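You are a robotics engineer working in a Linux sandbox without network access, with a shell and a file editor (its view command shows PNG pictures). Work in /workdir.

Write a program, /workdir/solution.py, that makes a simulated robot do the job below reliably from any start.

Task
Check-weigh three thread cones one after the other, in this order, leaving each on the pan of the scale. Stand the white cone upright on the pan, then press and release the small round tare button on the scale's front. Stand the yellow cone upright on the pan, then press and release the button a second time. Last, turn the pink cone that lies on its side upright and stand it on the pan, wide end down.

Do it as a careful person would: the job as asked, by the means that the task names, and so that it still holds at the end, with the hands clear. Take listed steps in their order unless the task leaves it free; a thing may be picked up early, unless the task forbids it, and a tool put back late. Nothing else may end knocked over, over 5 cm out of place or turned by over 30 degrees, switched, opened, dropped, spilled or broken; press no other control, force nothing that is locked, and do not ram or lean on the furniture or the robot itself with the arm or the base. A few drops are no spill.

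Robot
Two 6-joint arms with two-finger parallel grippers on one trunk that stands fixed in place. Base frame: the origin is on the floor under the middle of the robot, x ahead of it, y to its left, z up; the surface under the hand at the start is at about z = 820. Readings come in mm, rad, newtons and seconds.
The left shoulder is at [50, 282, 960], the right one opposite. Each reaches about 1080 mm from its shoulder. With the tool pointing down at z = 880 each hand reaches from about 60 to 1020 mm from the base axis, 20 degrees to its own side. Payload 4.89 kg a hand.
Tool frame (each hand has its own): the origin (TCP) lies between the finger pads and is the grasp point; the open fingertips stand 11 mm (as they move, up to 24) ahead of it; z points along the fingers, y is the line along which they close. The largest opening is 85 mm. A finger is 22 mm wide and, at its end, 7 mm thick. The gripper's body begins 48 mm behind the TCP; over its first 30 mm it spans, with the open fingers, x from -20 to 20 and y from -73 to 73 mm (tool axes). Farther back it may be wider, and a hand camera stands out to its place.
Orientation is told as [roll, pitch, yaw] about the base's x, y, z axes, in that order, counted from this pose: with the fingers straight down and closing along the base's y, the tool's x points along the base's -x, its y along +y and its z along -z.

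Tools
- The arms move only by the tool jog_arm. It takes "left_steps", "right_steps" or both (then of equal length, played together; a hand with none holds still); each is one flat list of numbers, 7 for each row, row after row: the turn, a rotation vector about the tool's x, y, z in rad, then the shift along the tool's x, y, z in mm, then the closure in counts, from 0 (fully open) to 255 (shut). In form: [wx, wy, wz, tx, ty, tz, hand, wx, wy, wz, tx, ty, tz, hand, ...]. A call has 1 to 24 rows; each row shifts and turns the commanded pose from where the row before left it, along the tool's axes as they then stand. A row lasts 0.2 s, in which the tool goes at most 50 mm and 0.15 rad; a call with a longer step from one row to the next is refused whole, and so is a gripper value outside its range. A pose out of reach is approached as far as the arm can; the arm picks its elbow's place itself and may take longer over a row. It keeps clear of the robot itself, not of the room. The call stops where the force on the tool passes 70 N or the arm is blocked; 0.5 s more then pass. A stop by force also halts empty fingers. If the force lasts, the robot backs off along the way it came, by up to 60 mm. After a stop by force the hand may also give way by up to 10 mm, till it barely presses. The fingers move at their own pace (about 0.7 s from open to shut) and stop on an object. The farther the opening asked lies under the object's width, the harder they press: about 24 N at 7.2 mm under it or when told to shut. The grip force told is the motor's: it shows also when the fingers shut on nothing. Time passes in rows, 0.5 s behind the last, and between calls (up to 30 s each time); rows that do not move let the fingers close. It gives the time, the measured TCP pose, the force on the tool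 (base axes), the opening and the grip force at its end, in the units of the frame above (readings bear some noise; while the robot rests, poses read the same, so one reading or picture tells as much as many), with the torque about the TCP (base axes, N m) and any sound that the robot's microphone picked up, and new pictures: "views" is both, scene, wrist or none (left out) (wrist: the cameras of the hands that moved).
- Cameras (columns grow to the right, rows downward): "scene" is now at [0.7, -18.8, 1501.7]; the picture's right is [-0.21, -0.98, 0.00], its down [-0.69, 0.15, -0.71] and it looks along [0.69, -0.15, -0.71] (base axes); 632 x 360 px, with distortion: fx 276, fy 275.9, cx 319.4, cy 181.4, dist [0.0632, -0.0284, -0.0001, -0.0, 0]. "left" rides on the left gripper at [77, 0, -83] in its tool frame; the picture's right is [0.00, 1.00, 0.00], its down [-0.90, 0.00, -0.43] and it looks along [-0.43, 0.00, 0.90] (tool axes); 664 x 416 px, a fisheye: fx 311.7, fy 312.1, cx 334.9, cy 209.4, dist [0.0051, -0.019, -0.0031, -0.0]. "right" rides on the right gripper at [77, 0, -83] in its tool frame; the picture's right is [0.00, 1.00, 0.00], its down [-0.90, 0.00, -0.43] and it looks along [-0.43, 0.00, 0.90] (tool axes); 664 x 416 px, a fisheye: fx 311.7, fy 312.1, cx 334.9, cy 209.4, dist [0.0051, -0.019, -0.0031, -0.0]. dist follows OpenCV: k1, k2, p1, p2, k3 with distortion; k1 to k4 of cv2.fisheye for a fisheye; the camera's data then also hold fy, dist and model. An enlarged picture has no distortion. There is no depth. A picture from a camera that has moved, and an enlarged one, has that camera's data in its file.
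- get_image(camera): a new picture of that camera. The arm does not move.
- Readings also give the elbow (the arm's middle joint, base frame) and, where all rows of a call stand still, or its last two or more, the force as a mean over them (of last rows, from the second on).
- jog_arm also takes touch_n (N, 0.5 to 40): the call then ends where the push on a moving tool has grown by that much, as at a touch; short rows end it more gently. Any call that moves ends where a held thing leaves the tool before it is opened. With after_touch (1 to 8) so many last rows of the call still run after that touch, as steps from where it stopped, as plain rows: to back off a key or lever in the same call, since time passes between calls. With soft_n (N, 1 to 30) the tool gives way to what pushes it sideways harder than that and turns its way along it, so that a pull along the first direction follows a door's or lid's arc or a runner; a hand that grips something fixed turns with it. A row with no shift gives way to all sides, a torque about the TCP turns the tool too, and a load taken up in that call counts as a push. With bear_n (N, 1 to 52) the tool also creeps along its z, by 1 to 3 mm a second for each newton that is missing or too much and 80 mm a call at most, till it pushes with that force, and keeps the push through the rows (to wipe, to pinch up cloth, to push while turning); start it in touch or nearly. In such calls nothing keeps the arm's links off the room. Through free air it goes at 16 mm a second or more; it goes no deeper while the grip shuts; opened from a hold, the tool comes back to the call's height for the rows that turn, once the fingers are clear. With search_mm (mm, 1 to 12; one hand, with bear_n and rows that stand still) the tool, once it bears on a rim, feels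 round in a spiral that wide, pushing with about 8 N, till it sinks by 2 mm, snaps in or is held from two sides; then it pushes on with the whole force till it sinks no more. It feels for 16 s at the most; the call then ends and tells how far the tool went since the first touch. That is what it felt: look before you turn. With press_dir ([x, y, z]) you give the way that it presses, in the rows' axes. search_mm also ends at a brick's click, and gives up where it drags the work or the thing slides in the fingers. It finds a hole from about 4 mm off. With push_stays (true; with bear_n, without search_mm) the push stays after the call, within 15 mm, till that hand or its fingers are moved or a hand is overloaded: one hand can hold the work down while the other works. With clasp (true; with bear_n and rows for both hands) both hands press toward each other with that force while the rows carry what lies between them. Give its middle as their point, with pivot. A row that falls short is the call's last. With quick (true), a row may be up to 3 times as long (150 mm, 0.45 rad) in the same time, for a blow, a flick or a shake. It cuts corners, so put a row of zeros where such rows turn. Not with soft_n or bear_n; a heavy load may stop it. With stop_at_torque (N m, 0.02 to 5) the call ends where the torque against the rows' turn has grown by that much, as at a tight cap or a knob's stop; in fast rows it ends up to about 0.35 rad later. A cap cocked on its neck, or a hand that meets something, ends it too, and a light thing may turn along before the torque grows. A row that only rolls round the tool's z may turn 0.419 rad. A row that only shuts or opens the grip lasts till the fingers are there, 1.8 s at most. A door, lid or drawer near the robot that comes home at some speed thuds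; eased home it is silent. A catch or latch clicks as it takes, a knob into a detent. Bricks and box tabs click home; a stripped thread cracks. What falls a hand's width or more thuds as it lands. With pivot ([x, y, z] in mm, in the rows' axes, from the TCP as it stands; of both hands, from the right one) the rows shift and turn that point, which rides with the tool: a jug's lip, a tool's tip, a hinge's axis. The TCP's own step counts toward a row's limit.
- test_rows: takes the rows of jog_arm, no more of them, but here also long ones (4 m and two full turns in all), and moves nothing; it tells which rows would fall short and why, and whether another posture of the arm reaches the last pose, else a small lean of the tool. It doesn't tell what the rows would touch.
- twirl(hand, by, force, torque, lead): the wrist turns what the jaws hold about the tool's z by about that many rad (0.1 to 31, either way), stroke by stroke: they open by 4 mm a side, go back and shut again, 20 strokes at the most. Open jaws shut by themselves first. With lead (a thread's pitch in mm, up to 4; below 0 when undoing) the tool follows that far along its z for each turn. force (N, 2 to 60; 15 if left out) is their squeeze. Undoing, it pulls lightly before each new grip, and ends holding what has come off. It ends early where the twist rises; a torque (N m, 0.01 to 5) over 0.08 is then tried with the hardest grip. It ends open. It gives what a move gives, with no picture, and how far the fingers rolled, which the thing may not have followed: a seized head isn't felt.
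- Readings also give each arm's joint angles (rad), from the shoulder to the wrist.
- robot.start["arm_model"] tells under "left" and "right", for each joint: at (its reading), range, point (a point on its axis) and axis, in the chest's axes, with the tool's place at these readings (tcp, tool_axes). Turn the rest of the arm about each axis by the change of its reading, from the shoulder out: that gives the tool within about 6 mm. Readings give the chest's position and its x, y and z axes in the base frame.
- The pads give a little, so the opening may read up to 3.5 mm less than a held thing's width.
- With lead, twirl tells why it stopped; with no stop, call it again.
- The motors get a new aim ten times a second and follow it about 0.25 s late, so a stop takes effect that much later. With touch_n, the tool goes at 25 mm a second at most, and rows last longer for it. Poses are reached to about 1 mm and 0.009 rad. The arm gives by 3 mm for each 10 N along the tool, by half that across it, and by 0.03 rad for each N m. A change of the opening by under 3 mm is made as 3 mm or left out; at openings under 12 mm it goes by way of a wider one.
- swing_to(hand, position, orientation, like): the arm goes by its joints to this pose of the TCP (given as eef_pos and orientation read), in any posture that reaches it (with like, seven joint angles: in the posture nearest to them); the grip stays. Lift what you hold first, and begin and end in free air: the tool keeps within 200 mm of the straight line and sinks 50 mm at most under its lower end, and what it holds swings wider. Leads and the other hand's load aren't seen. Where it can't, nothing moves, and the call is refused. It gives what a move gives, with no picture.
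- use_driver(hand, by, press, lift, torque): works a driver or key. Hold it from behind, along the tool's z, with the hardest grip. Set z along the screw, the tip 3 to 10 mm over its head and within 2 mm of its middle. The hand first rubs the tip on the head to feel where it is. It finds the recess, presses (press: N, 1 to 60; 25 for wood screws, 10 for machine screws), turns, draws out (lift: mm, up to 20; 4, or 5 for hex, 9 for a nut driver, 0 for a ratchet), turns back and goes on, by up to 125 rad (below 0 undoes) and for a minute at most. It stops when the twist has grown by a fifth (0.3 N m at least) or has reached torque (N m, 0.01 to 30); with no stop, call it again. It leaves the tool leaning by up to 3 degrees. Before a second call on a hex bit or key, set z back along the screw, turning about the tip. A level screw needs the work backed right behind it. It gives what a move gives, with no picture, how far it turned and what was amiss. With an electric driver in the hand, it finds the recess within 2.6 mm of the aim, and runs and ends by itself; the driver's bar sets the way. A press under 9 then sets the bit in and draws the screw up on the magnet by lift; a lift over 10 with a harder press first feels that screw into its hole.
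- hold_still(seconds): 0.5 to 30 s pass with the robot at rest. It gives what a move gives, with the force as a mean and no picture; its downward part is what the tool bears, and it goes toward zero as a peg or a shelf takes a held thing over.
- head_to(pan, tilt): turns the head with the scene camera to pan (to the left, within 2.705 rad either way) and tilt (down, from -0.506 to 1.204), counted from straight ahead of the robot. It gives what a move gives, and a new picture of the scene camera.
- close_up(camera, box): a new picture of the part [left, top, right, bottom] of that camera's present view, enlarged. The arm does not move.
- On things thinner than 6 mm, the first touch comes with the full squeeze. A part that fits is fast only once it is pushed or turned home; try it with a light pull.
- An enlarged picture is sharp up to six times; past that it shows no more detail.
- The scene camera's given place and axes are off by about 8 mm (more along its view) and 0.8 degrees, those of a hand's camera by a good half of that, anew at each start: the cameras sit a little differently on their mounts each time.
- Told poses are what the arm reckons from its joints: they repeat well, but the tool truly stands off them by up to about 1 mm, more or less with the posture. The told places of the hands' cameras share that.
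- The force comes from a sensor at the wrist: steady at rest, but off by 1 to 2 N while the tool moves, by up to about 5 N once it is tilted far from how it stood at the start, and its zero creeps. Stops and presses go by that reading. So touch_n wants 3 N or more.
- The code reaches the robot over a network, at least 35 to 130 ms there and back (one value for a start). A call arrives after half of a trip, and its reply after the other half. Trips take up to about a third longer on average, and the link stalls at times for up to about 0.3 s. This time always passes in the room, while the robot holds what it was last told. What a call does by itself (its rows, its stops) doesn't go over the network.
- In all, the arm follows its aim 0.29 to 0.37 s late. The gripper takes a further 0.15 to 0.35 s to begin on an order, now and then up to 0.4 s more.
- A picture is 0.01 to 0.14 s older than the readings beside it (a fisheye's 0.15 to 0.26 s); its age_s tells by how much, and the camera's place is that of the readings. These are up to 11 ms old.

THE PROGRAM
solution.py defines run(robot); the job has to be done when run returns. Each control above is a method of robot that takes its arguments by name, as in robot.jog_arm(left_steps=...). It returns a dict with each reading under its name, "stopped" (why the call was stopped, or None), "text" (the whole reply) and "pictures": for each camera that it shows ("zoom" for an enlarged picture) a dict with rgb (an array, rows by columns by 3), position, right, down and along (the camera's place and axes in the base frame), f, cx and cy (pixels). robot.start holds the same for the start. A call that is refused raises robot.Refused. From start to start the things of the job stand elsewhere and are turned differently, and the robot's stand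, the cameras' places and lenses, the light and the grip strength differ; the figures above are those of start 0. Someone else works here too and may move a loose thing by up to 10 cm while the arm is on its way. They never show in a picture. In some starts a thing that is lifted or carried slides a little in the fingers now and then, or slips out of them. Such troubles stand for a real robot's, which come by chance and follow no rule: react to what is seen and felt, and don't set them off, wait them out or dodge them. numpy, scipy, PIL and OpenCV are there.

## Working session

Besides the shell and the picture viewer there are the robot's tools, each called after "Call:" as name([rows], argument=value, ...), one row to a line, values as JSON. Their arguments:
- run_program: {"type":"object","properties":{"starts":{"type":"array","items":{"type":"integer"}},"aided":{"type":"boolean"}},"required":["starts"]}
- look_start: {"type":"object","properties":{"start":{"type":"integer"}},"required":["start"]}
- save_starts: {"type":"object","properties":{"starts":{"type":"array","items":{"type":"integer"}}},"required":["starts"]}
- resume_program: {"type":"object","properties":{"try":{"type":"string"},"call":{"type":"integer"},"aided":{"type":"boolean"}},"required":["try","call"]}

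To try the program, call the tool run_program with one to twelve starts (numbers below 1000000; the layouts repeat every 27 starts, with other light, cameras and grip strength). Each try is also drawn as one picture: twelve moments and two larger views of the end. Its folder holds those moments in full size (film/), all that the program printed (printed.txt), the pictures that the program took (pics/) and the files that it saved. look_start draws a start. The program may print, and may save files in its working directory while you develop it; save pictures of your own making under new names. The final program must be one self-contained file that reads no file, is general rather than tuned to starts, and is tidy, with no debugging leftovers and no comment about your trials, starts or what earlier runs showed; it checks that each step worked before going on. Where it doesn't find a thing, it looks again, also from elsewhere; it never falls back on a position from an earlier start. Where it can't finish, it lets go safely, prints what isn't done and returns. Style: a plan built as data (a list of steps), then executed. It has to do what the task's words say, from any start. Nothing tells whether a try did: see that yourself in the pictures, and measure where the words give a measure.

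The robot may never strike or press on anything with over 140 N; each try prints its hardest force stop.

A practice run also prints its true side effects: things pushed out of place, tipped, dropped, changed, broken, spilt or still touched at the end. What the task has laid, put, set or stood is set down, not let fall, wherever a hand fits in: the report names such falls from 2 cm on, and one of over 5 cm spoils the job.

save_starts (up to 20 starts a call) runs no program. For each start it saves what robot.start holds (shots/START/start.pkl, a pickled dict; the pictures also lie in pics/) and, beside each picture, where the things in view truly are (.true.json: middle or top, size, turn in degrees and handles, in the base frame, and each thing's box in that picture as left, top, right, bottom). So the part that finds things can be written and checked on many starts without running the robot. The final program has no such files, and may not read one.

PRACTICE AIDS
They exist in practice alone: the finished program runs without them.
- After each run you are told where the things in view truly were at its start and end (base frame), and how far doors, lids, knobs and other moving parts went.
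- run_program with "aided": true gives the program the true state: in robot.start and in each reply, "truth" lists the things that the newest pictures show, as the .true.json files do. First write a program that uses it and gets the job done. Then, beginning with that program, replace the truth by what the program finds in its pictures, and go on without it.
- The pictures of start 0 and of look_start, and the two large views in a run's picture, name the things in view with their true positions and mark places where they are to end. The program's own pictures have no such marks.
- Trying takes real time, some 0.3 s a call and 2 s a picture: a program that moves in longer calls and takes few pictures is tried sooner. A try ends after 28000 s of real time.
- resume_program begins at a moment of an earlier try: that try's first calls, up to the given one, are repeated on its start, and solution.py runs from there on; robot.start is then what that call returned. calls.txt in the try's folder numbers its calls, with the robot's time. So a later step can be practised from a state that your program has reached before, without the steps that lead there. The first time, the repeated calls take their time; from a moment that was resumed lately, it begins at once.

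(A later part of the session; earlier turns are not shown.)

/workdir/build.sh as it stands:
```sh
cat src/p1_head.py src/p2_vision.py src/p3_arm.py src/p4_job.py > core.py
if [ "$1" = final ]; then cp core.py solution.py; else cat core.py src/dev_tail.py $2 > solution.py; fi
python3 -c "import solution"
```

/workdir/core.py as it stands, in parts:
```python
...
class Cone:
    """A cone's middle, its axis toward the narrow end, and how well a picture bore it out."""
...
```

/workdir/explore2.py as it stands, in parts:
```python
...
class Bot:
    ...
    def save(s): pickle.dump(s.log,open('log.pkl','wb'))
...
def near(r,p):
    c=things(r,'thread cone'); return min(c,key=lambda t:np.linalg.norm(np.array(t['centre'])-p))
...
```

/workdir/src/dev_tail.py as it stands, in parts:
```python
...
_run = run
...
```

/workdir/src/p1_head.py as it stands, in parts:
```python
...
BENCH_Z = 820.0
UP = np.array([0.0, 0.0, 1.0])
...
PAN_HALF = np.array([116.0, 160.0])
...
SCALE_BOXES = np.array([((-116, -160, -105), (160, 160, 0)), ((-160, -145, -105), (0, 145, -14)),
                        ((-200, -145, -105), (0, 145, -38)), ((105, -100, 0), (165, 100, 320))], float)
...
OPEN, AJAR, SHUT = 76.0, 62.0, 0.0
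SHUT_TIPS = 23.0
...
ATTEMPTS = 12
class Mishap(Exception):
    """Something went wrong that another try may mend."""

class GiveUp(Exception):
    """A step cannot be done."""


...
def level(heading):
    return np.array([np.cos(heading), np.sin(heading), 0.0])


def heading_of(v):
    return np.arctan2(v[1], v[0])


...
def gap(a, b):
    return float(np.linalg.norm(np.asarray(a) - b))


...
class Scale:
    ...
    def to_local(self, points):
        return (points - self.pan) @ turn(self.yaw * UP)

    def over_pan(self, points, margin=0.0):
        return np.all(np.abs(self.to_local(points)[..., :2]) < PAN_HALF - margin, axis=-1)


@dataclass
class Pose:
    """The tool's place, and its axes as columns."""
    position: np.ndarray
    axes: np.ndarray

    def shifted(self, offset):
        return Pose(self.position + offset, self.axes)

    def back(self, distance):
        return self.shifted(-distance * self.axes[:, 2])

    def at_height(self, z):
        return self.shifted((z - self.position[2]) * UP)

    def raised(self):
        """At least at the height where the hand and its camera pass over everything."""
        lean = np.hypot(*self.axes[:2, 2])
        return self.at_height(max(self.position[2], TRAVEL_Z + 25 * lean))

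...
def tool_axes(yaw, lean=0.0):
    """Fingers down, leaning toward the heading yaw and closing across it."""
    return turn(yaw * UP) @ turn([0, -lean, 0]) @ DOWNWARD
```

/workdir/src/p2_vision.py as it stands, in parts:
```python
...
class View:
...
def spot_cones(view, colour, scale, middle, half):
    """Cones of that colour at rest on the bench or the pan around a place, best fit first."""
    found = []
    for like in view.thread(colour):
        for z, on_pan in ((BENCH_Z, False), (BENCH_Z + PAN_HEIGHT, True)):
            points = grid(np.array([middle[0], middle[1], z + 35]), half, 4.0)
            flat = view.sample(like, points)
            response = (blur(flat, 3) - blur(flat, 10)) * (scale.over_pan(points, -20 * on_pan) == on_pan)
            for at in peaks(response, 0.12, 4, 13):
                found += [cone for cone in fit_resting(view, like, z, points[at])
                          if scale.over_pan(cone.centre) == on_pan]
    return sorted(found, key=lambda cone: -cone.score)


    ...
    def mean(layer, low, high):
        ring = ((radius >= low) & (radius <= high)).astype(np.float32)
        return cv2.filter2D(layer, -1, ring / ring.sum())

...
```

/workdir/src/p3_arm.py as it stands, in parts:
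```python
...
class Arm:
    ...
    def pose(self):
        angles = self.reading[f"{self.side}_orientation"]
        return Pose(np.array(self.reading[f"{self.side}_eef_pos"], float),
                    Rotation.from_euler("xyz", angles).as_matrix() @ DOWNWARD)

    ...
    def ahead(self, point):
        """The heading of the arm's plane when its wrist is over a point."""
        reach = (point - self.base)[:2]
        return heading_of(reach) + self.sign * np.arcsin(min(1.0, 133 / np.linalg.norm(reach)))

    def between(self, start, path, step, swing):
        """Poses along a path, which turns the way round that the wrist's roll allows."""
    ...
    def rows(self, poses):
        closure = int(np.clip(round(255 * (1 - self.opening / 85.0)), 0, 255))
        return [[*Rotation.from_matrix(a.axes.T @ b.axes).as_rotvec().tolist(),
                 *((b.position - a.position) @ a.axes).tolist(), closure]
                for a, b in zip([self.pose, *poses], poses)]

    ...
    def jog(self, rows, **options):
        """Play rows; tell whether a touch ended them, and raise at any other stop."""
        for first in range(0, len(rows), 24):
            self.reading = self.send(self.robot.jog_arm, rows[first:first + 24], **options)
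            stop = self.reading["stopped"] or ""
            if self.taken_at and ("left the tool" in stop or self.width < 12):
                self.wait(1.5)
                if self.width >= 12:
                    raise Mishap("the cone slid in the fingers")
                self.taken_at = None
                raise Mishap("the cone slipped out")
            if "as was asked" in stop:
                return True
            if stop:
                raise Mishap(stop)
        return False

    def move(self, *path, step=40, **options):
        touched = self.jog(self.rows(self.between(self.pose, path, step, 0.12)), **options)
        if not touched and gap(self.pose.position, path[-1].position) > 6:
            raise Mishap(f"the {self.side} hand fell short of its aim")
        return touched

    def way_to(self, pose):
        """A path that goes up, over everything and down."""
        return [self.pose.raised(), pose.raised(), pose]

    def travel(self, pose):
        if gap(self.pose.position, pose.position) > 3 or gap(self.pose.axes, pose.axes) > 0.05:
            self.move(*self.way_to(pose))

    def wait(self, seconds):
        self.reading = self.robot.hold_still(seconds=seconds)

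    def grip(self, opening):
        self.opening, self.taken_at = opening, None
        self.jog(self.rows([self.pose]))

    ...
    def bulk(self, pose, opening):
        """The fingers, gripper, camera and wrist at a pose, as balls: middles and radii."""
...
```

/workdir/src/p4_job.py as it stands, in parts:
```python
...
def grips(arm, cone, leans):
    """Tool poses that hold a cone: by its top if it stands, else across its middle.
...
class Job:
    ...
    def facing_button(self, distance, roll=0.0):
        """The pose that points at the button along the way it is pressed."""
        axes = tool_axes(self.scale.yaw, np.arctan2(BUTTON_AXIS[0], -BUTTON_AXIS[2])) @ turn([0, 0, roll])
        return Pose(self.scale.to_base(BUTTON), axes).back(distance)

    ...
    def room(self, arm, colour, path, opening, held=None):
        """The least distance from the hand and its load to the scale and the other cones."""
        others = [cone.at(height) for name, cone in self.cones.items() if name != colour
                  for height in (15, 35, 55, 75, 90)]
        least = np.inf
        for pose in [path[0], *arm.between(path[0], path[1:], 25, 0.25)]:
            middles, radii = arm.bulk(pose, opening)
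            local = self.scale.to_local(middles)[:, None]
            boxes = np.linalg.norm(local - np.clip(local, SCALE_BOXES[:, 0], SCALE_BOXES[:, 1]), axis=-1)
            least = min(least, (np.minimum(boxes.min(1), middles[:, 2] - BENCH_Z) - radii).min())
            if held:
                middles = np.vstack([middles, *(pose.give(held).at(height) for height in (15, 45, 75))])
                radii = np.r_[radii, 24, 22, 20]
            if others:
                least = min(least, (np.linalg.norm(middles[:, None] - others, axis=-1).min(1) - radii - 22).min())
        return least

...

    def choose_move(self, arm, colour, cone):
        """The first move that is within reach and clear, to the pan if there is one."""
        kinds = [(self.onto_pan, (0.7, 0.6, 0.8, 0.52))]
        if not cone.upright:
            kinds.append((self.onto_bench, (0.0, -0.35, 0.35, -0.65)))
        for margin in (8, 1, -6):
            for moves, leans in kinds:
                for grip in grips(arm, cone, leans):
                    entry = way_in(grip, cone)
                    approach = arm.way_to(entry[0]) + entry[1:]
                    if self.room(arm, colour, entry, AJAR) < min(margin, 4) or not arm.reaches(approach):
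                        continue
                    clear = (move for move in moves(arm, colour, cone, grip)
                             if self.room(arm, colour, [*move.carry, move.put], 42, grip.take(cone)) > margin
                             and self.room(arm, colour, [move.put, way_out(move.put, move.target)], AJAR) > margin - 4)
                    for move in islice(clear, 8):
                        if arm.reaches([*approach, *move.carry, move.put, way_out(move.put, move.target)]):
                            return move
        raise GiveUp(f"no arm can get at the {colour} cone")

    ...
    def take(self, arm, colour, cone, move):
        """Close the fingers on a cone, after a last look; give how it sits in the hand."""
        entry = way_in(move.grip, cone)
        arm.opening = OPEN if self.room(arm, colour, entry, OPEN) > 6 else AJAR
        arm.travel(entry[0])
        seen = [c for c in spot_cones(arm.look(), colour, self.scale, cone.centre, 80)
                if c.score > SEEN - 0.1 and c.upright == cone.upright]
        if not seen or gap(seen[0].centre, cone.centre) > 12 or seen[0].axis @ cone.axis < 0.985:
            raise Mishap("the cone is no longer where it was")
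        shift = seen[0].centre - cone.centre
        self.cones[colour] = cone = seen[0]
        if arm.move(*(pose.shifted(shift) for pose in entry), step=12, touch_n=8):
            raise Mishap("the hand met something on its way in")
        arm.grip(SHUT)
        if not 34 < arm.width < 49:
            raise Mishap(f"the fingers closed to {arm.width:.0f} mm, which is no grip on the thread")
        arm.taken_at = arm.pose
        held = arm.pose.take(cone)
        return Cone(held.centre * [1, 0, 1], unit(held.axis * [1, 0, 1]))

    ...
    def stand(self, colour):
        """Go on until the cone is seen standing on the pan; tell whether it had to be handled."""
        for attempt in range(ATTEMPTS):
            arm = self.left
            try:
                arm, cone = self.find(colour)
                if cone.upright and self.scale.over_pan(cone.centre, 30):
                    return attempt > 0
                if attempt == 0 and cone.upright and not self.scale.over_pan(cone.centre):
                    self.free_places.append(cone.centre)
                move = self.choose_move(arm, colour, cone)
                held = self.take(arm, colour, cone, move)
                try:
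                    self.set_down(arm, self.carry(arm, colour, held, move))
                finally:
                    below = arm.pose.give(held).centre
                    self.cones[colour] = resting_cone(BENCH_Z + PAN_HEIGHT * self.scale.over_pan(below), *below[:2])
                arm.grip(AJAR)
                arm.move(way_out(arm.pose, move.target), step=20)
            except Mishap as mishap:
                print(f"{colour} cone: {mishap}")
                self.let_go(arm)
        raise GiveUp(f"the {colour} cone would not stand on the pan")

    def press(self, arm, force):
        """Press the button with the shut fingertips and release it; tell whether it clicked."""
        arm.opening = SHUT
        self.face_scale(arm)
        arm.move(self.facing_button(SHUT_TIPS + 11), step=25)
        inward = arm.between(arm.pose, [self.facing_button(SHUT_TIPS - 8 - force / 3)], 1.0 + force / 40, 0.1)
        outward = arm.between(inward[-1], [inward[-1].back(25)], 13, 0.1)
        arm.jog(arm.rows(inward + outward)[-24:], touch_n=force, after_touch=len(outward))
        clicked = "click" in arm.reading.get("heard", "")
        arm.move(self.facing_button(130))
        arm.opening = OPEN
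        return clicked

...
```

```bash
cd /workdir && cat > ed.py <<'EOF'
def sub(f, a, b):
    f='src/'+f; s=open(f).read(); assert s.count(a)==1,(f,a,s.count(a)); open(f,'w').write(s.replace(a,b))
H,V,A,J='p1_head.py','p2_vision.py','p3_arm.py','p4_job.py'
EOF
python3 - <<'EOF'
from ed import *
sub(A,'''        """A path that goes up, over everything and down."""
        return [self.pose.raised(), pose.raised(), pose]
''','''        """A path that goes up, over everything and well round the shoulder, and down."""
        first, last = self.pose.raised(), pose.raised()
        headings = [heading_of(p.position - self.base) for p in (first, last)]
        if np.ptp(headings) < 1.4:
            return [first, last, pose]
        via = Pose(self.base + 500 * level(np.mean(headings)), tool_axes(np.mean(headings)))
        return [first, via.at_height(max(first.position[2], last.position[2])), last, pose]
''')
sub(A,'''raise Mishap(f"the {self.side} hand fell short of its aim")''','''raise Hindered(f"the {self.side} hand fell short of its aim")''')
sub(A,'''            if stop:
                raise Mishap(stop)''','''            if stop:
                raise Hindered(stop)''')
sub(H,'''class GiveUp(Exception):''','''class Hindered(Mishap):
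    """The arm could not go the way that was chosen."""


class GiveUp(Exception):''')
sub(H,'''        return np.all(np.abs(self.to_local(points)[..., :2]) < PAN_HALF - margin, axis=-1)
''','''        return np.all(np.abs(self.to_local(points)[..., :2]) < PAN_HALF - margin, axis=-1)

    def distance(self, points):
        """How far points are from the scale's bulk."""
        local = self.to_local(points)[..., None, :]
        return np.linalg.norm(local - np.clip(local, SCALE_BOXES[:, 0], SCALE_BOXES[:, 1]), axis=-1).min(-1)
''')
sub(J,'''            local = self.scale.to_local(middles)[:, None]
            boxes = np.linalg.norm(local - np.clip(local, SCALE_BOXES[:, 0], SCALE_BOXES[:, 1]), axis=-1)
            least = min(least, (np.minimum(boxes.min(1), middles[:, 2] - BENCH_Z) - radii).min())
''','''            least = min(least, (np.minimum(self.scale.distance(middles), middles[:, 2] - BENCH_Z) - radii).min())
''')
sub(V,'''                          if scale.over_pan(cone.centre) == on_pan]''','''                          if scale.over_pan(cone.centre) == on_pan and scale.distance(cone.centre) > 5]''')
sub(J,'''    def choose_move(self, arm, colour, cone):
        """The first move that is within reach and clear, to the pan if there is one."""''','''    def choose_move(self, arm, colour, cone, failed):
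        """The first move that is within reach, clear and untried, to the pan if there is one."""''')
sub(J,'''                for grip in grips(arm, cone, leans):
                    entry''','''                for grip in grips(arm, cone, leans):
                    if any(grip.near(other, 20, 0.08) for other in failed):
                        continue
                    entry''')
sub(H,'''    def shifted(self, offset):''','''    def near(self, other, distance, angle):
        return gap(self.position, other.position) < distance and gap(self.axes, other.axes) < 1.41 * angle

    def shifted(self, offset):''')
sub(A,'''        if gap(self.pose.position, pose.position) > 3 or gap(self.pose.axes, pose.axes) > 0.05:''','''        if not self.pose.near(pose, 3, 0.035):''')
sub(J,'''        for attempt in range(ATTEMPTS):
            arm = self.left
            try:''','''        failed = []
        for attempt in range(ATTEMPTS):
            arm, move = self.left, None
            try:''')
sub(J,'self.choose_move(arm, colour, cone)','self.choose_move(arm, colour, cone, failed)')
sub(J,'''                print(f"{colour} cone: {mishap}")
''','''                print(f"{colour} cone: {mishap}")
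                if move and isinstance(mishap, Hindered):
                    failed.append(move.grip)
''')
sub(J,'raise Mishap("the hand met something on its way in")','raise Hindered("the hand met something on its way in")')
sub(J,'''        inward = arm.between(arm.pose, [self.facing_button(SHUT_TIPS - 8 - force / 3)], 1.0 + force / 40, 0.1)
        outward = arm.between(inward[-1], [inward[-1].back(25)], 13, 0.1)
        arm.jog(arm.rows(inward + outward)[-24:], touch_n=force, after_touch=len(outward))
        clicked = "click" in arm.reading.get("heard", "")
        arm.move(self.facing_button(130))
''','''        inward = arm.between(arm.pose, [self.facing_button(SHUT_TIPS - 8 - force / 3)], 1.0 + force / 40, 0.1)
        arm.jog(arm.rows(inward), touch_n=force)
        clicked = "click" in arm.reading.get("heard", "")
        arm.move(self.facing_button(130))
''')
EOF
cat > e_drop.py <<'EOF'

# drop test: the first carry of each cone is cut short at a chosen share of the way by opening the hand
def dev_run(robot):
    import os
    seed = int(robot.start['left_eef_pos'][0] * 10) % 1000
    rng = np.random.default_rng(seed)
    orig = Job.carry; done = set()
    def carry(self, arm, colour, held, move):
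        if colour in done or not move.target.upright: return orig(self, arm, colour, held, move)
        done.add(colour)
        if colour != 'pink':
            # lay it down somewhere near, at a random heading
            h = rng.uniform(-1.0, 1.0) + arm.ahead(arm.pose.position)
            p = arm.pose.position + [rng.uniform(-20, 50), rng.uniform(-20, 40), 0]
            lean = rng.choice([-0.75, 0.75])
            arm.move(arm.pose.shifted(40 * UP), Pose(p + 15 * UP, tool_axes(h, lean)))
        else:
            poses = arm.between(arm.pose, move.carry, 30, 0.12)
            arm.jog(arm.rows(poses[:int(len(poses) * rng.uniform(0.25, 0.6))]))
        arm.grip(OPEN); arm.wait(3); print('dropped', colour, arm.pose.position)
        raise Mishap('test drop')
    Job.carry = carry
    _run(robot)
EOF
sh build.sh dev e_drop.py
```

```text
(no output)
```

Call:
run_program(starts=[7,9,11,14])

```text
start 7: the program ran to its end; ended at 278 s after 158 calls; force stops 0; side effects: none; picture: runs/011_start7/film.png
truly, at the start (base frame, mm): thread cone middle [420.0, 120.0, 874.0], turned 180.0 degrees; shop scale pan top [860.0, 120.0, 925.0], turned -90.0 degrees; shop scale tare button middle [696.0, 60.0, 884.0], slid to -0.0 (shut 0.0, open 2.0); thread cone middle [390.0, -29.0, 874.0], turned -51.0 degrees; thread cone middle [387.0, -219.0, 840.0], turned 180.0 degrees; spent cardboard core middle [560.0, 250.0, 874.0], turned 180.0 degrees; nail brush middle [570.0, 140.0, 837.0], turned -90.0 degrees; rubber stamp middle [560.0, -170.0, 859.0], turned -90.0 degrees; index card middle [555.0, -15.0, 821.0], turned -90.0 degrees; thread cone middle [560.0, -370.0, 874.0], turned -180.0 degrees; fresh shade label middle [645.0,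 -15.0, 822.0], turned -90.0 degrees; label backing card middle [645.0, -15.0, 821.0], turned -180.0 degrees; ink pad middle [710.0, -140.0, 828.0], turned -90.0 degrees; thread cone middle [640.0, -360.0, 874.0], turned -130.0 degrees; shop scale middle [840.0, 120.0, 1030.0], turned -90.0 degrees; thread cone middle [720.0, -270.0, 874.0], turned 70.0 degrees
truly, at the end (base frame, mm): thread cone middle [811.0, 38.0, 979.0], turned -162.0 degrees; shop scale pan top [860.0, 120.0, 925.0], turned -90.0 degrees; shop scale tare button middle [696.0, 60.0, 884.0], slid to -0.0 (shut 0.0, open 2.0); thread cone middle [803.0, 123.0, 979.0], turned 158.0 degrees; thread cone middle [809.0, 210.0, 979.0], turned 179.0 degrees; spent cardboard core middle [560.0, 250.0, 874.0], turned 180.0 degrees
truly, parts that move: shop scale tare button slides from 0 (shut) to 2 (open) mm: -0 at the start, -0 to 1.2 on the way, -0 at the end; supplies drawer slides from 0 (shut) to 320 (open) mm: 0 at the start, 0 to 0 on the way, 0 at the end; lid turns from 0 (shut) to 130 (open) degrees: -0 at the start, -0 to -0 on the way, -0 at the end; light switch rocker turns from -7 (shut) to 7 (open) degrees: 7 at the start, 7 to 7 on the way, 7 at the end
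done: find the scale
dropped white [422.6 147.4 911.3]
white cone: test drop
done: stand the white cone on the pan
done: press and release the tare button
dropped yellow [429.2 -48.9 910.7]
yellow cone: test drop
done: stand the yellow cone on the pan
done: press and release the tare button a second time
dropped pink [ 430.4 -139.1 1010.8]
pink cone: test drop
done: stand the pink cone on the pan, wide end down
done: leave all three cones standing on the pan, hands clear

start 9: the program ran to its end; ended at 312 s after 186 calls; force stops 0; side effects: stock card was pushed out of place; picture: runs/011_start9/film.png
truly, at the start (base frame, mm): thread cone middle [402.0, 109.0, 874.0], turned 61.0 degrees; shop scale pan top [860.0, 120.0, 925.0], turned -90.0 degrees; shop scale tare button middle [696.0, 60.0, 884.0], slid to -0.0 (shut 0.0, open 2.0); thread cone middle [400.0, -20.0, 874.0], turned 180.0 degrees; thread cone middle [387.0, -219.0, 840.0], turned 180.0 degrees; spent cardboard core middle [560.0, 250.0, 874.0], turned 180.0 degrees; nail brush middle [570.0, 140.0, 837.0], turned -90.0 degrees; rubber stamp middle [560.0, -170.0, 859.0], turned -90.0 degrees
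truly, at the end (base frame, mm): thread cone middle [806.0, 36.0, 979.0], turned 70.0 degrees; shop scale pan top [860.0, 120.0, 925.0], turned -90.0 degrees; shop scale tare button middle [696.0, 60.0, 884.0], slid to -0.0 (shut 0.0, open 2.0); thread cone middle [799.0, 122.0, 979.0], turned 40.0 degrees; thread cone middle [789.0, 232.0, 979.0], turned 179.0 degrees; spent cardboard core middle [560.0, 250.0, 874.0], turned 180.0 degrees
truly, parts that move: shop scale tare button slides from 0 (shut) to 2 (open) mm: -0 at the start, -0 to 1.7 on the way, -0 at the end; supplies drawer slides from 0 (shut) to 320 (open) mm: 0 at the start, 0 to 0 on the way, 0 at the end; lid turns from 0 (shut) to 130 (open) degrees: -0 at the start, -0 to -0 on the way, -0 at the end; sample drawer slides from 0 (shut) to 320 (open) mm: 0 at the start, 0 to 0 on the way, 0 at the end; light switch rocker turns from -7 (shut) to 7 (open) degrees: 7 at the start, 7 to 7 on the way, 7 at the end
done: find the scale
dropped white [416.1 131.9 910.9]
white cone: test drop
done: stand the white cone on the pan
done: press and release the tare button
dropped yellow [429.2  16.6 911. ]
yellow cone: test drop
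done: stand the yellow cone on the pan
done: press and release the tare button a second time
pink cone: the cone is no longer where it was
drawing away: the left hand fell short of its aim
pink cone: the left hand fell short of its aim
drawing away: the left hand fell short of its aim
pink cone: the left hand fell short of its aim
drawing away: the left hand fell short of its aim
dropped pink [ 496.   -18.5 1011.9]
pink cone: test drop
done: stand the pink cone on the pan, wide end down
done: leave all three cones standing on the pan, hands clear

start 11: the program ran to its end; ended at 277 s after 156 calls; force stops 0; side effects: none; picture: runs/011_start11/film.png
truly, at the start (base frame, mm): thread cone middle [372.0, 129.0, 874.0], turned -52.0 degrees; shop scale pan top [810.0, 120.0, 925.0], turned -90.0 degrees; shop scale tare button middle [646.0, 60.0, 884.0], slid to -0.0 (shut 0.0, open 2.0); thread cone middle [350.0, -20.0, 874.0], turned 180.0 degrees; thread cone middle [337.0, -219.0, 840.0], turned 180.0 degrees; spent cardboard core middle [510.0, 250.0, 874.0], turned 180.0 degrees; nail brush middle [520.0, 140.0, 837.0], turned -90.0 degrees; rubber stamp middle [510.0, -170.0, 859.0], turned -90.0 degrees; thread cone middle [510.0, -370.0, 874.0], turned 180.0 degrees; thread cone middle [590.0, -360.0, 874.0], turned -130.0 degrees; thread cone middle [670.0, -270.0, 874.0], turned 70.0 degrees; thread cone middle [670.0, -350.0, 874.0], turned -80.0 degrees; ink pad middle [660.0, -140.0, 828.0], turned -90.0 degrees; thread cone middle [740.0, -255.0, 874.0], turned 170.0 degrees; thread cone middle [534.0, -460.0, 877.0], turned -142.0 degrees; thread cone middle [585.0, -459.0, 877.0], turned -179.0 degrees
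truly, at the end (base frame, mm): thread cone middle [752.0, 37.0, 979.0], turned -38.0 degrees; shop scale pan top [810.0, 120.0, 925.0], turned -90.0 degrees; shop scale tare button middle [646.0, 60.0, 884.0], slid to -0.0 (shut 0.0, open 2.0); thread cone middle [747.0, 122.0, 979.0], turned 33.0 degrees; thread cone middle [756.0, 209.0, 979.0], turned 178.0 degrees; spent cardboard core middle [510.0, 250.0, 874.0], turned 180.0 degrees; nail brush middle [520.0, 140.0, 837.0], turned -90.0 degrees
truly, parts that move: shop scale tare button slides from 0 (shut) to 2 (open) mm: -0 at the start, -0 to 1.7 on the way, -0 at the end; supplies drawer slides from 0 (shut) to 320 (open) mm: 0 at the start, 0 to 0 on the way, 0 at the end; lid turns from 0 (shut) to 130 (open) degrees: -0 at the start, -0 to -0 on the way, -0 at the end; light switch rocker turns from -7 (shut) to 7 (open) degrees: 7 at the start, 7 to 7 on the way, 7 at the end
done: find the scale
dropped white [355.  134.8 910.7]
white cone: test drop
done: stand the white cone on the pan
done: press and release the tare button
dropped yellow [395.9  -8.5 910.6]
yellow cone: test drop
done: stand the yellow cone on the pan
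done: press and release the tare button a second time
dropped pink [ 435.1  -37.6 1012.2]
pink cone: test drop
done: stand the pink cone on the pan, wide end down
done: leave all three cones standing on the pan, hands clear

start 14: the program ran to its end; ended at 228 s after 138 calls; force stops 0; side effects: cone yellow tipped; cone yellow was dropped, not set down; thread cone was let fall 6 cm into its place; picture: runs/011_start14/film.png
truly, at the start (base frame, mm): thread cone middle [353.0, 159.0, 874.0], turned 4.0 degrees; shop scale pan top [810.0, 170.0, 925.0], turned -90.0 degrees; shop scale tare button middle [646.0, 110.0, 884.0], slid to -0.0 (shut 0.0, open 2.0); thread cone middle [364.0, 18.0, 874.0], turned 164.0 degrees; thread cone middle [337.0, -169.0, 840.0], turned 180.0 degrees; spent cardboard core middle [510.0, 300.0, 874.0], turned 180.0 degrees; rubber stamp middle [510.0, -120.0, 859.0], turned -90.0 degrees; nail brush middle [520.0, 190.0, 837.0], turned -90.0 degrees; thread cone middle [510.0, -320.0, 874.0], turned -180.0 degrees; index card middle [505.0, 35.0, 821.0], turned -90.0 degrees; thread cone middle [670.0, -220.0, 874.0], turned 70.0 degrees; thread cone middle [590.0, -310.0, 874.0], turned -130.0 degrees; ink pad middle [660.0, -90.0, 828.0], turned -90.0 degrees; fresh shade label middle [595.0, 35.0, 822.0], turned -90.0 degrees; label backing card middle [595.0, 35.0, 821.0], turned -180.0 degrees; thread cone middle [670.0, -300.0, 874.0], turned -80.0 degrees
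truly, at the end (base frame, mm): thread cone middle [760.0, 86.0, 979.0], turned 21.0 degrees; shop scale pan top [810.0, 170.0, 925.0], turned -90.0 degrees; shop scale tare button middle [646.0, 110.0, 884.0], slid to -0.0 (shut 0.0, open 2.0); thread cone middle [390.0, 57.0, 874.0], turned -7.0 degrees; thread cone middle [337.0, -169.0, 840.0], turned 180.0 degrees; thread cone middle [740.0, -205.0, 874.0], turned 170.0 degrees; lid middle [864.0, -200.0, 918.0], turned to -0.0 degrees (shut 0.0, open 130.0); thread cone middle [670.0, -220.0, 874.0], turned 70.0 degrees; ink pad middle [660.0, -90.0, 828.0], turned -90.0 degrees; old shade label middle [857.0, -78.0, 844.0], turned -176.0 degrees; thread cone middle [745.0, -290.0, 874.0], turned 120.0 degrees; Zandrivo box of gold metallic thread middle [870.0, -200.0, 868.0], turned -176.0 degrees; thread cone middle [670.0, -300.0, 874.0], turned -80.0 degrees; rubber stamp middle [510.0, -120.0, 859.0], turned -90.0 degrees; fresh shade label middle [595.0, 35.0, 822.0], turned -90.0 degrees; label backing card middle [595.0, 35.0, 821.0], turned -180.0 degrees
truly, parts that move: shop scale tare button slides from 0 (shut) to 2 (open) mm: -0 at the start, -0 to 1.7 on the way, -0 at the end; lid turns from 0 (shut) to 130 (open) degrees: -0 at the start, -0 to -0 on the way, -0 at the end; supplies drawer slides from 0 (shut) to 320 (open) mm: 0 at the start, 0 to 0 on the way, 0 at the end
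done: find the scale
dropped white [355.6 143.2 913.6]
white cone: test drop
done: stand the white cone on the pan
done: press and release the tare button
dropped yellow [390.2  54.4 911. ]
yellow cone: test drop
yellow cone: the cone slipped out
Stopped: the yellow cone is nowhere to be seen. Not done: stand the yellow cone on the pan; press and release the tare button a second time; stand the pink cone on the pan, wide end down; leave all three cones standing on the pan, hands clear.
```

```bash
cd /workdir; cat > sl.sh <<'EOF'
# compact log view: sh sl.sh run from to
grep -v "^[0-9]* jog_arm.*\[\] $" runs/$1/dev.txt | sed 's/Cone(centre=array//g; s/axis=array//g; s/score=0.0//g; s/left hand out of reach, approached as far as the arm can//; s/(1 is at the shoulder)//g; s/jog_arm //; s/left hand would fall short//' | sed -n "/$2/,/$3/p" | cut -c1-${4:-190}
EOF
sh sl.sh 011_start14 "dropped yellow" "Stopped" | head -40; echo; sh sl.sh 011_start9 "second time" "wide end" | grep -v " test " | head -60
```

```text
PRINT dropped yellow [390.2  54.4 911. ]
PRINT yellow cone: test drop
80 142.0 l [376.2, 49.3, 1064.3] [-0.002, 0.003, -0.584] w 76.0 F [0.7, 0.4, -0.1] ['left'] 
   > spot_cones ('yellow', [([410.8, 62.6, 840.5], 15, 0.91), ([408.3, 61.8, 840.5], -154, 0.7), ([395.9, 58.1, 874.0], 'up', 0.43)])
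83 144.8 l [410.4, 63.3, 1065.2] [0.003, -0.004, -0.532] w 76.0 F [-0.5, -0.4, -0.2] ['left'] 
   > spot_cones ('yellow', [([411.5, 63.0, 840.5], 16, 0.92), ([409.2, 62.0, 840.5], -154, 0.72), ([395.0, 56.5, 874.0], 'up', 0.43)])
87 149.9 l [447.0, 72.1, 921.1] [0.003, 0.628, 0.276] w 76.0 F [2.2, 1.4, 0.8] ['left'] 
   > spot_cones ('yellow', [([411.7, 62.3, 840.5], 14, 0.91), ([411.1, 61.1, 840.5], -172, 0.75), ([385.0, 54.1, 874.0], 'up', 0.49)])
90 158.7 l [423.2, 70.8, 1010.9] [0.0, 0.52, 0.248] w 20.8 F [1.7, 0.9, 0.0] [] ['stopped in row 8 (left hand): the held thing left the tool; the commanded pose is now the measured one']
91 hold_still 160.8 l [423.2, 70.9, 1010.9] [0.0, 0.517, 0.248] w 0.0 F [1.3, 1.2, 0.5] [] 
PRINT yellow cone: the cone slipped out
96 168.1 l [423.3, 70.7, 1065.5] [-0.001, 0.0, -0.498] w 62.1 F [0.3, 0.4, -0.4] ['left'] 
   > spot_cones ('yellow', [([387.1, 67.2, 874.0], 'up', 0.2), ([407.7, 53.5, 840.5], -3, 0.12), ([388.9, 45.9, 840.5], -109, 0.12)])
98 head_to 172.7 l [419.7, 419.9, 1169.7] [0.002, 0.003, -0.004] w 62.1 F [0.5, -0.4, -0.4] ['scene'] 
   > spot_cones ('yellow', [([407.3, 67.2, 874.0], 'up', 0.63), ([411.0, 67.5, 840.5], 26, 0.54), ([415.9, 68.6, 840.5], -171, 0.5)])
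101 177.3 l [409.2, 67.1, 1064.2] [0.002, 0.002, -0.52] w 62.1 F [0.2, 0.5, -0.3] ['left'] 
   > spot_cones ('yellow', [([387.3, 66.4, 874.0], 'up', 0.23), ([398.5, 66.8, 840.5], 31, 0.16), ([392.0, 62.1, 840.5], -134, 0.15)])
103 head_to 182.0 l [418.9, 420.3, 1169.4] [-0.005, 0.004, 0.0] w 62.1 F [-0.2, -0.1, -0.1] ['scene'] 
   > spot_cones ('yellow', [([413.5, 62.8, 874.0], 'up', 0.62), ([414.8, 61.3, 840.5], 26, 0.58), ([419.5, 69.3, 840.5], -136, 0.43)])
104 head_to 183.7 l [418.9, 420.3, 1169.4] [-0.005, 0.004, 0.0] w 62.1 F [0.1, -0.2, -0.3] ['scene'] 
   > spot_cones ('yellow', [([403.9, 69.5, 874.0], 'up', 0.63), ([409.4, 68.5, 840.5], 32, 0.53), ([414.5, 69.8, 840.5], -155, 0.45)])
107 189.0 l [779.8, 172.9, 1095.2] [0.005, -0.005, -0.157] w 62.1 F [0.1, 0.2, -0.2] ['left'] 
   > spot_cones ('yellow', [])
110 192.8 l [538.6, 229.0, 1065.0] [0.004, 0.005, -0.115] w 62.1 F [0.2, -0.3, -0.2] ['left'] 
   > spot_cones ('yellow', [([388.2, 54.4, 874.0], 'up', 0.53), ([388.8, 50.4, 840.5], -127, 0.53), ([386.3, 47.4, 840.5], 62, 0.47)])
113 196.6 l [388.1, 54.4, 1066.1] [-0.003, -0.005, -0.566] w 62.1 F [0.0, 0.2, -0.2] ['left'] 
   > spot_cones ('yellow', [([383.5, 64.2, 874.0], 'up', 0.27), ([384.1, 56.6, 840.5], -106, 0.18), ([385.1, 61.9, 840.5], 55, 0.18)])
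116 200.2 l [540.0, -9.7, 1064.5] [-0.001, 0.005, -0.52] w 62.1 F [-0.6, 0.1, -0.4] ['left'] 
   > spot_cones ('yellow', [])
119 204.2 l [328.5, 228.6, 1064.7] [0.003, -0.007, -0.204] w 62.1 F [0.2, 0.2, -0.3] ['left'] 
   > spot_cones ('yellow', [([392.2, 49.6, 840.5], -34, 0.61), ([386.9, 56.7, 874.0], 'up', 0.58), ([393.2, 50.1, 840.5], 130, 0.56)])
122 207.9 l [392.0, 49.7, 1064.6] [-0.003, 0.002, -0.567] w 62.1 F [-0.2, 0.1, -0.6] ['left'] 
   > spot_cones ('yellow', [([382.3, 63.4, 874.0], 'up', 0.26), ([411.2, 59.5, 840.5], 16, 0.18), ([387.2, 42.7, 840.5], -93, 0.17)])
125 211.1 l [329.7, -10.6, 1065.0] [0.0, 0.002, -0.747] w 62.1 F [0.5, 0.1, 0.3] ['left'] 
   > spot_cones ('yellow', [([387.3, 60.1, 874.0], 'up', 0.4), ([406.2, 54.5, 840.5], -19, 0.38), ([391.7, 58.8, 840.5], 164, 0.32)])
128 214.2 l [387.5, 59.1, 1065.0] [-0.004, 0.0, -0.564] w 62.1 F [-0.3, -0.3, -0.2] ['left'] 
   > spot_cones ('yellow', [([387.6, 64.1, 874.0], 'up', 0.28), ([410.3, 62.7, 840.5], 26, 0.21), ([384.1, 53.0, 840.5], -116, 0.2)])
131 218.4 l [332.3, -250.8, 1064.2] [0.007, -0.004, -0.997] w 62.1 F [0.1, 0.5, -0.1] ['left'] 
   > spot_cones ('yellow', [])
134 223.2 l [709.8, -89.1, 1063.4] [-0.007, 0.004, -0.506] w 62.1 F [-0.3, -0.2, -0.4] ['left'] 

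PRINT done: press and release the tare button a second time
117 206.1 l [385.1, -223.0, 1065.5] [0.0, -0.002, -0.918] w 76.5 F [-0.2, 1.2, -0.2] ['left'] 
   > spot_cones ('pink', [([385.9, -220.9, 840.5], -115, 0.94), ([386.7, -218.5, 840.5], 71, 0.75), ([395.4, -203.0, 874.0], 'up', 0.48)])
123 213.1 l [370.9, -253.4, 921.0] [-0.003, -0.618, 1.124] w 76.5 F [-1.6, 0.6, 0.7] ['left'] 
   > spot_cones ('pink', [([381.2, -210.1, 840.5], -137, 0.55), ([393.7, -182.9, 840.5], 32, 0.47), ([378.3, -239.7, 874.0], 'up', 0.46)])
PRINT pink cone: the cone is no longer where it was
125 216.9 l [362.4, -268.4, 1052.4] [-0.003, -0.62, 1.121] w 76.5 F [-2.5, 1.8, 0.3] [] [': row 8 (row 8: joint 3 at its end ; short by 8.0 mm and 0.0 rad)']
PRINT drawing away: the left hand fell short of its aim
130 218.1 l [362.0, -266.5, 1061.0] [-0.009, -0.614, 1.122] w 76.5 F [-1.9, 1.6, -0.2] [] [': row 1 (row 1: joint 3 at its end ; short by 19.0 mm and 0.0 rad)']
PRINT pink cone: the left hand fell short of its aim
132 219.9 l [361.0, -266.4, 1062.5] [-0.009, -0.614, 1.121] w 76.5 F [-1.6, 1.8, -0.1] [] [': row 1 (row 1: joint 3 at its end ; short by 13.0 mm and 0.0 rad)']
PRINT drawing away: the left hand fell short of its aim
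133 220.9 l [360.7, -264.9, 1070.0] [-0.015, -0.607, 1.126] w 76.5 F [-1.9, 1.0, 0.0] [] [': row 1 (row 1: joint 3 at its end ; short by 9.0 mm and 0.0 rad)']
PRINT pink cone: the left hand fell short of its aim
135 222.8 l [359.4, -265.0, 1071.9] [-0.017, -0.606, 1.126] w 76.5 F [-1.5, 1.8, 0.4] [] [': row 1 (row 1: joint 3 at its end ; short by 13.0 mm and 0.0 rad)']
PRINT drawing away: the left hand fell short of its aim
137 head_to 228.9 l [423.0, 419.6, 1171.7] [0.0, -0.002, -0.005] w 76.5 F [-0.3, 0.2, 0.3] ['scene'] 
   > spot_cones ('pink', [([384.6, -221.9, 840.5], -115, 0.88), ([382.4, -223.0, 840.5], 64, 0.73), ([383.3, -203.2, 874.0], 'up', 0.53)])
140 234.8 l [385.1, -221.8, 1062.3] [0.005, 0.0, -0.913] w 76.5 F [-0.7, 0.0, 0.3] ['left'] 
   > spot_cones ('pink', [([385.9, -219.9, 840.5], -115, 0.94), ([385.9, -218.0, 840.5], 70, 0.74), ([395.3, -201.9, 874.0], 'up', 0.47)])
144 240.1 l [370.6, -252.5, 921.2] [-0.004, 0.627, -2.005] w 76.5 F [-1.8, 1.5, 0.0] ['left'] 
   > spot_cones ('pink', [([386.3, -221.1, 840.5], -115, 0.94), ([386.8, -220.3, 840.5], 73, 0.76), ([398.3, -194.8, 874.0], 'up', 0.49)])
148 252.1 l [496.0, -18.5, 1011.9] [0.002, -0.152, -1.141] w 76.5 F [-1.2, -0.3, 0.8] [] ['heard: thud']
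149 hold_still 255.7 l [496.0, -18.5, 1011.9] [0.002, -0.152, -1.141] w 76.5 F [-1.2, -0.3, 0.8] [] 
PRINT dropped pink [ 496.   -18.5 1011.9]
154 261.4 l [497.7, -21.8, 1064.6] [-0.001, -0.003, -0.578] w 76.5 F [0.2, -0.6, -0.1] ['left'] 
   > spot_cones ('pink', [([515.9, -63.2, 840.5], -66, 0.91), ([513.5, -57.5, 840.5], 105, 0.69), ([522.6, -77.3, 874.0], 'up', 0.5)])
157 264.2 l [515.9, -62.7, 1065.1] [-0.007, 0.002, -0.605] w 76.5 F [-0.6, 0.2, 0.0] ['left'] 
   > spot_cones ('pink', [([515.8, -63.4, 840.5], -65, 0.91), ([514.4, -61.5, 840.5], 122, 0.73), ([509.8, -46.9, 874.0], 'up', 0.38)])
163 269.1 l [529.2, -91.5, 925.0] [0.003, 0.529, -1.136] w 76.5 F [-1.3, 1.1, 0.9] ['left'] 
   > spot_cones ('pink', [([516.3, -63.4, 840.5], -65, 0.93), ([515.8, -61.2, 840.5], 110, 0.76), ([501.6, -32.5, 874.0], 'up', 0.42)])
168 283.8 l [785.8, 231.2, 1010.8] [0.003, -1.11, -0.194] w 42.4 F [-0.3, -1.2, -1.0] ['left'] 
   > spot_held (([-3.86, -0.  , 12.37]), ([-0.9 ,  0.  , -0.43]), ), ([-2.74, -0.  ,  6.16]), ([-0.9 ,  0.  , -0.44]), ))
170 288.6 l [781.8, 232.3, 983.2] [0.007, -1.122, -0.197] w 42.4 F [0.1, -1.8, 0.2] [] ["stopped in row 14 (left hand): the force on the tool changed by as much as was asked; the commanded p
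175 296.4 l [787.9, 230.8, 1119.5] [0.0, -0.002, -0.072] w 62.0 F [-1.1, 0.5, -0.6] ['left'] 
   > spot_cones ('pink', [([789.9, 230.9, 979.0], 'up', 0.81), ([803.1, 235.8, 945.5], 22, 0.47), ([789.1, 231.9, 945.5], -148, 0.39)])
PRINT done: stand the pink cone on the pan, wide end down
```

View /workdir/runs/011_start14/film.png

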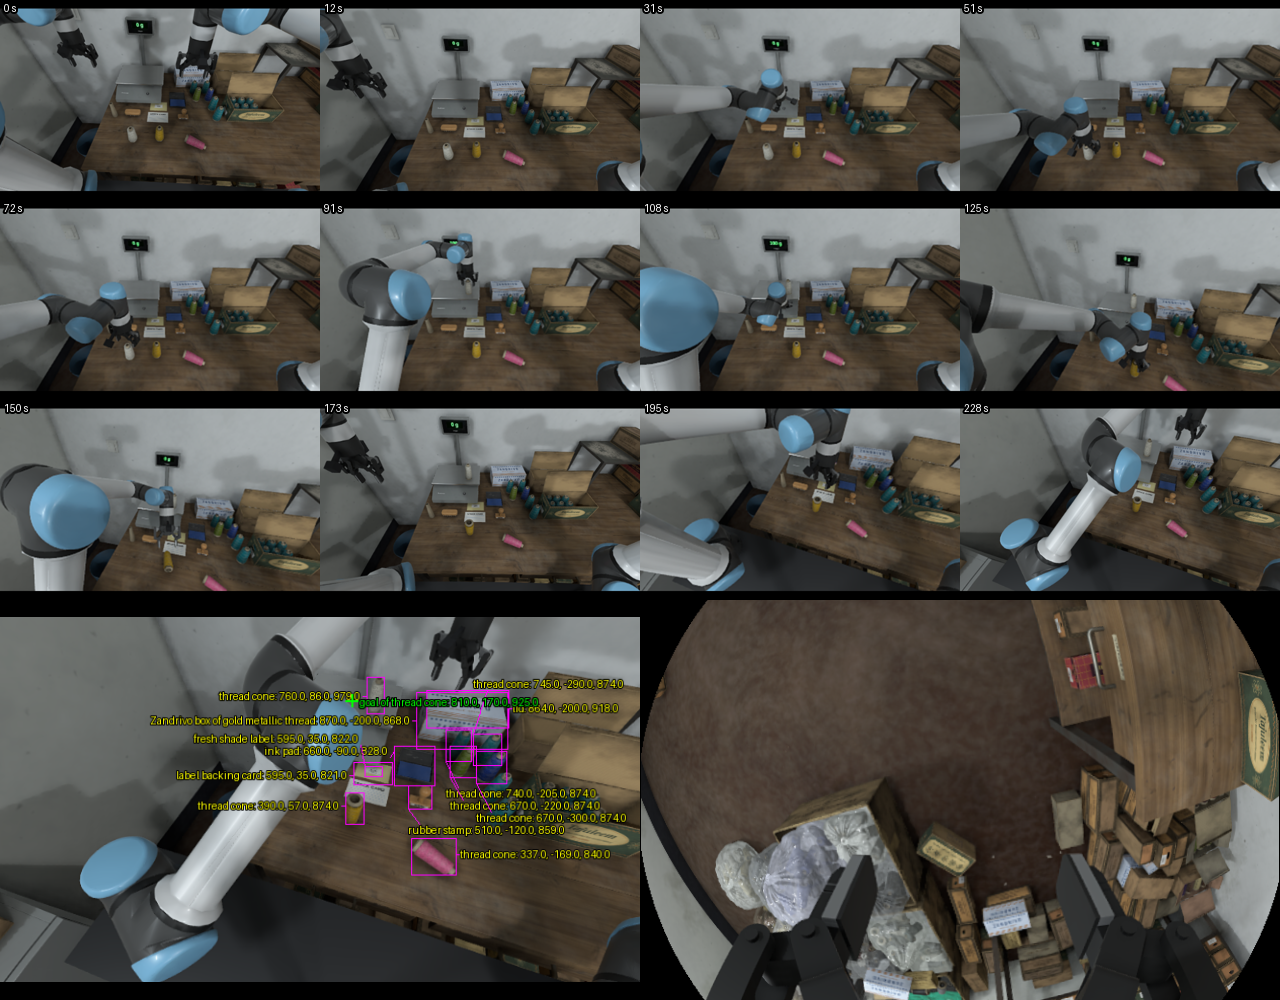

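```bash
cd /workdir && cat > pv.py <<'EOF'
# python3 pv.py run call call ... : montage of the pictures taken in those calls
import sys, pickle, numpy as np
from PIL import Image, ImageDraw
st, log = pickle.load(open(f'runs/{sys.argv[1]}/log.pkl','rb'))
ims=[]
for c in sys.argv[2:]:
    for k,p in log[int(c)-1][2]['pictures'].items():
        im=Image.fromarray(np.asarray(p['rgb'],np.uint8)); im.thumbnail((664,416)); ImageDraw.Draw(im).text((4,4),c,fill=(255,255,0)); ims.append(im)
cols=2; W=Image.new('RGB',(664*cols,416*((len(ims)+cols-1)//cols)))
for i,im in enumerate(ims): W.paste(im,(664*(i%cols),416*(i//cols)))
W.save('v.png')
EOF
python3 pv.py 011_start9 123 137 154 163; cp v.png v1.png; python3 pv.py 011_start14 96 110
```

```text
(no output)
```

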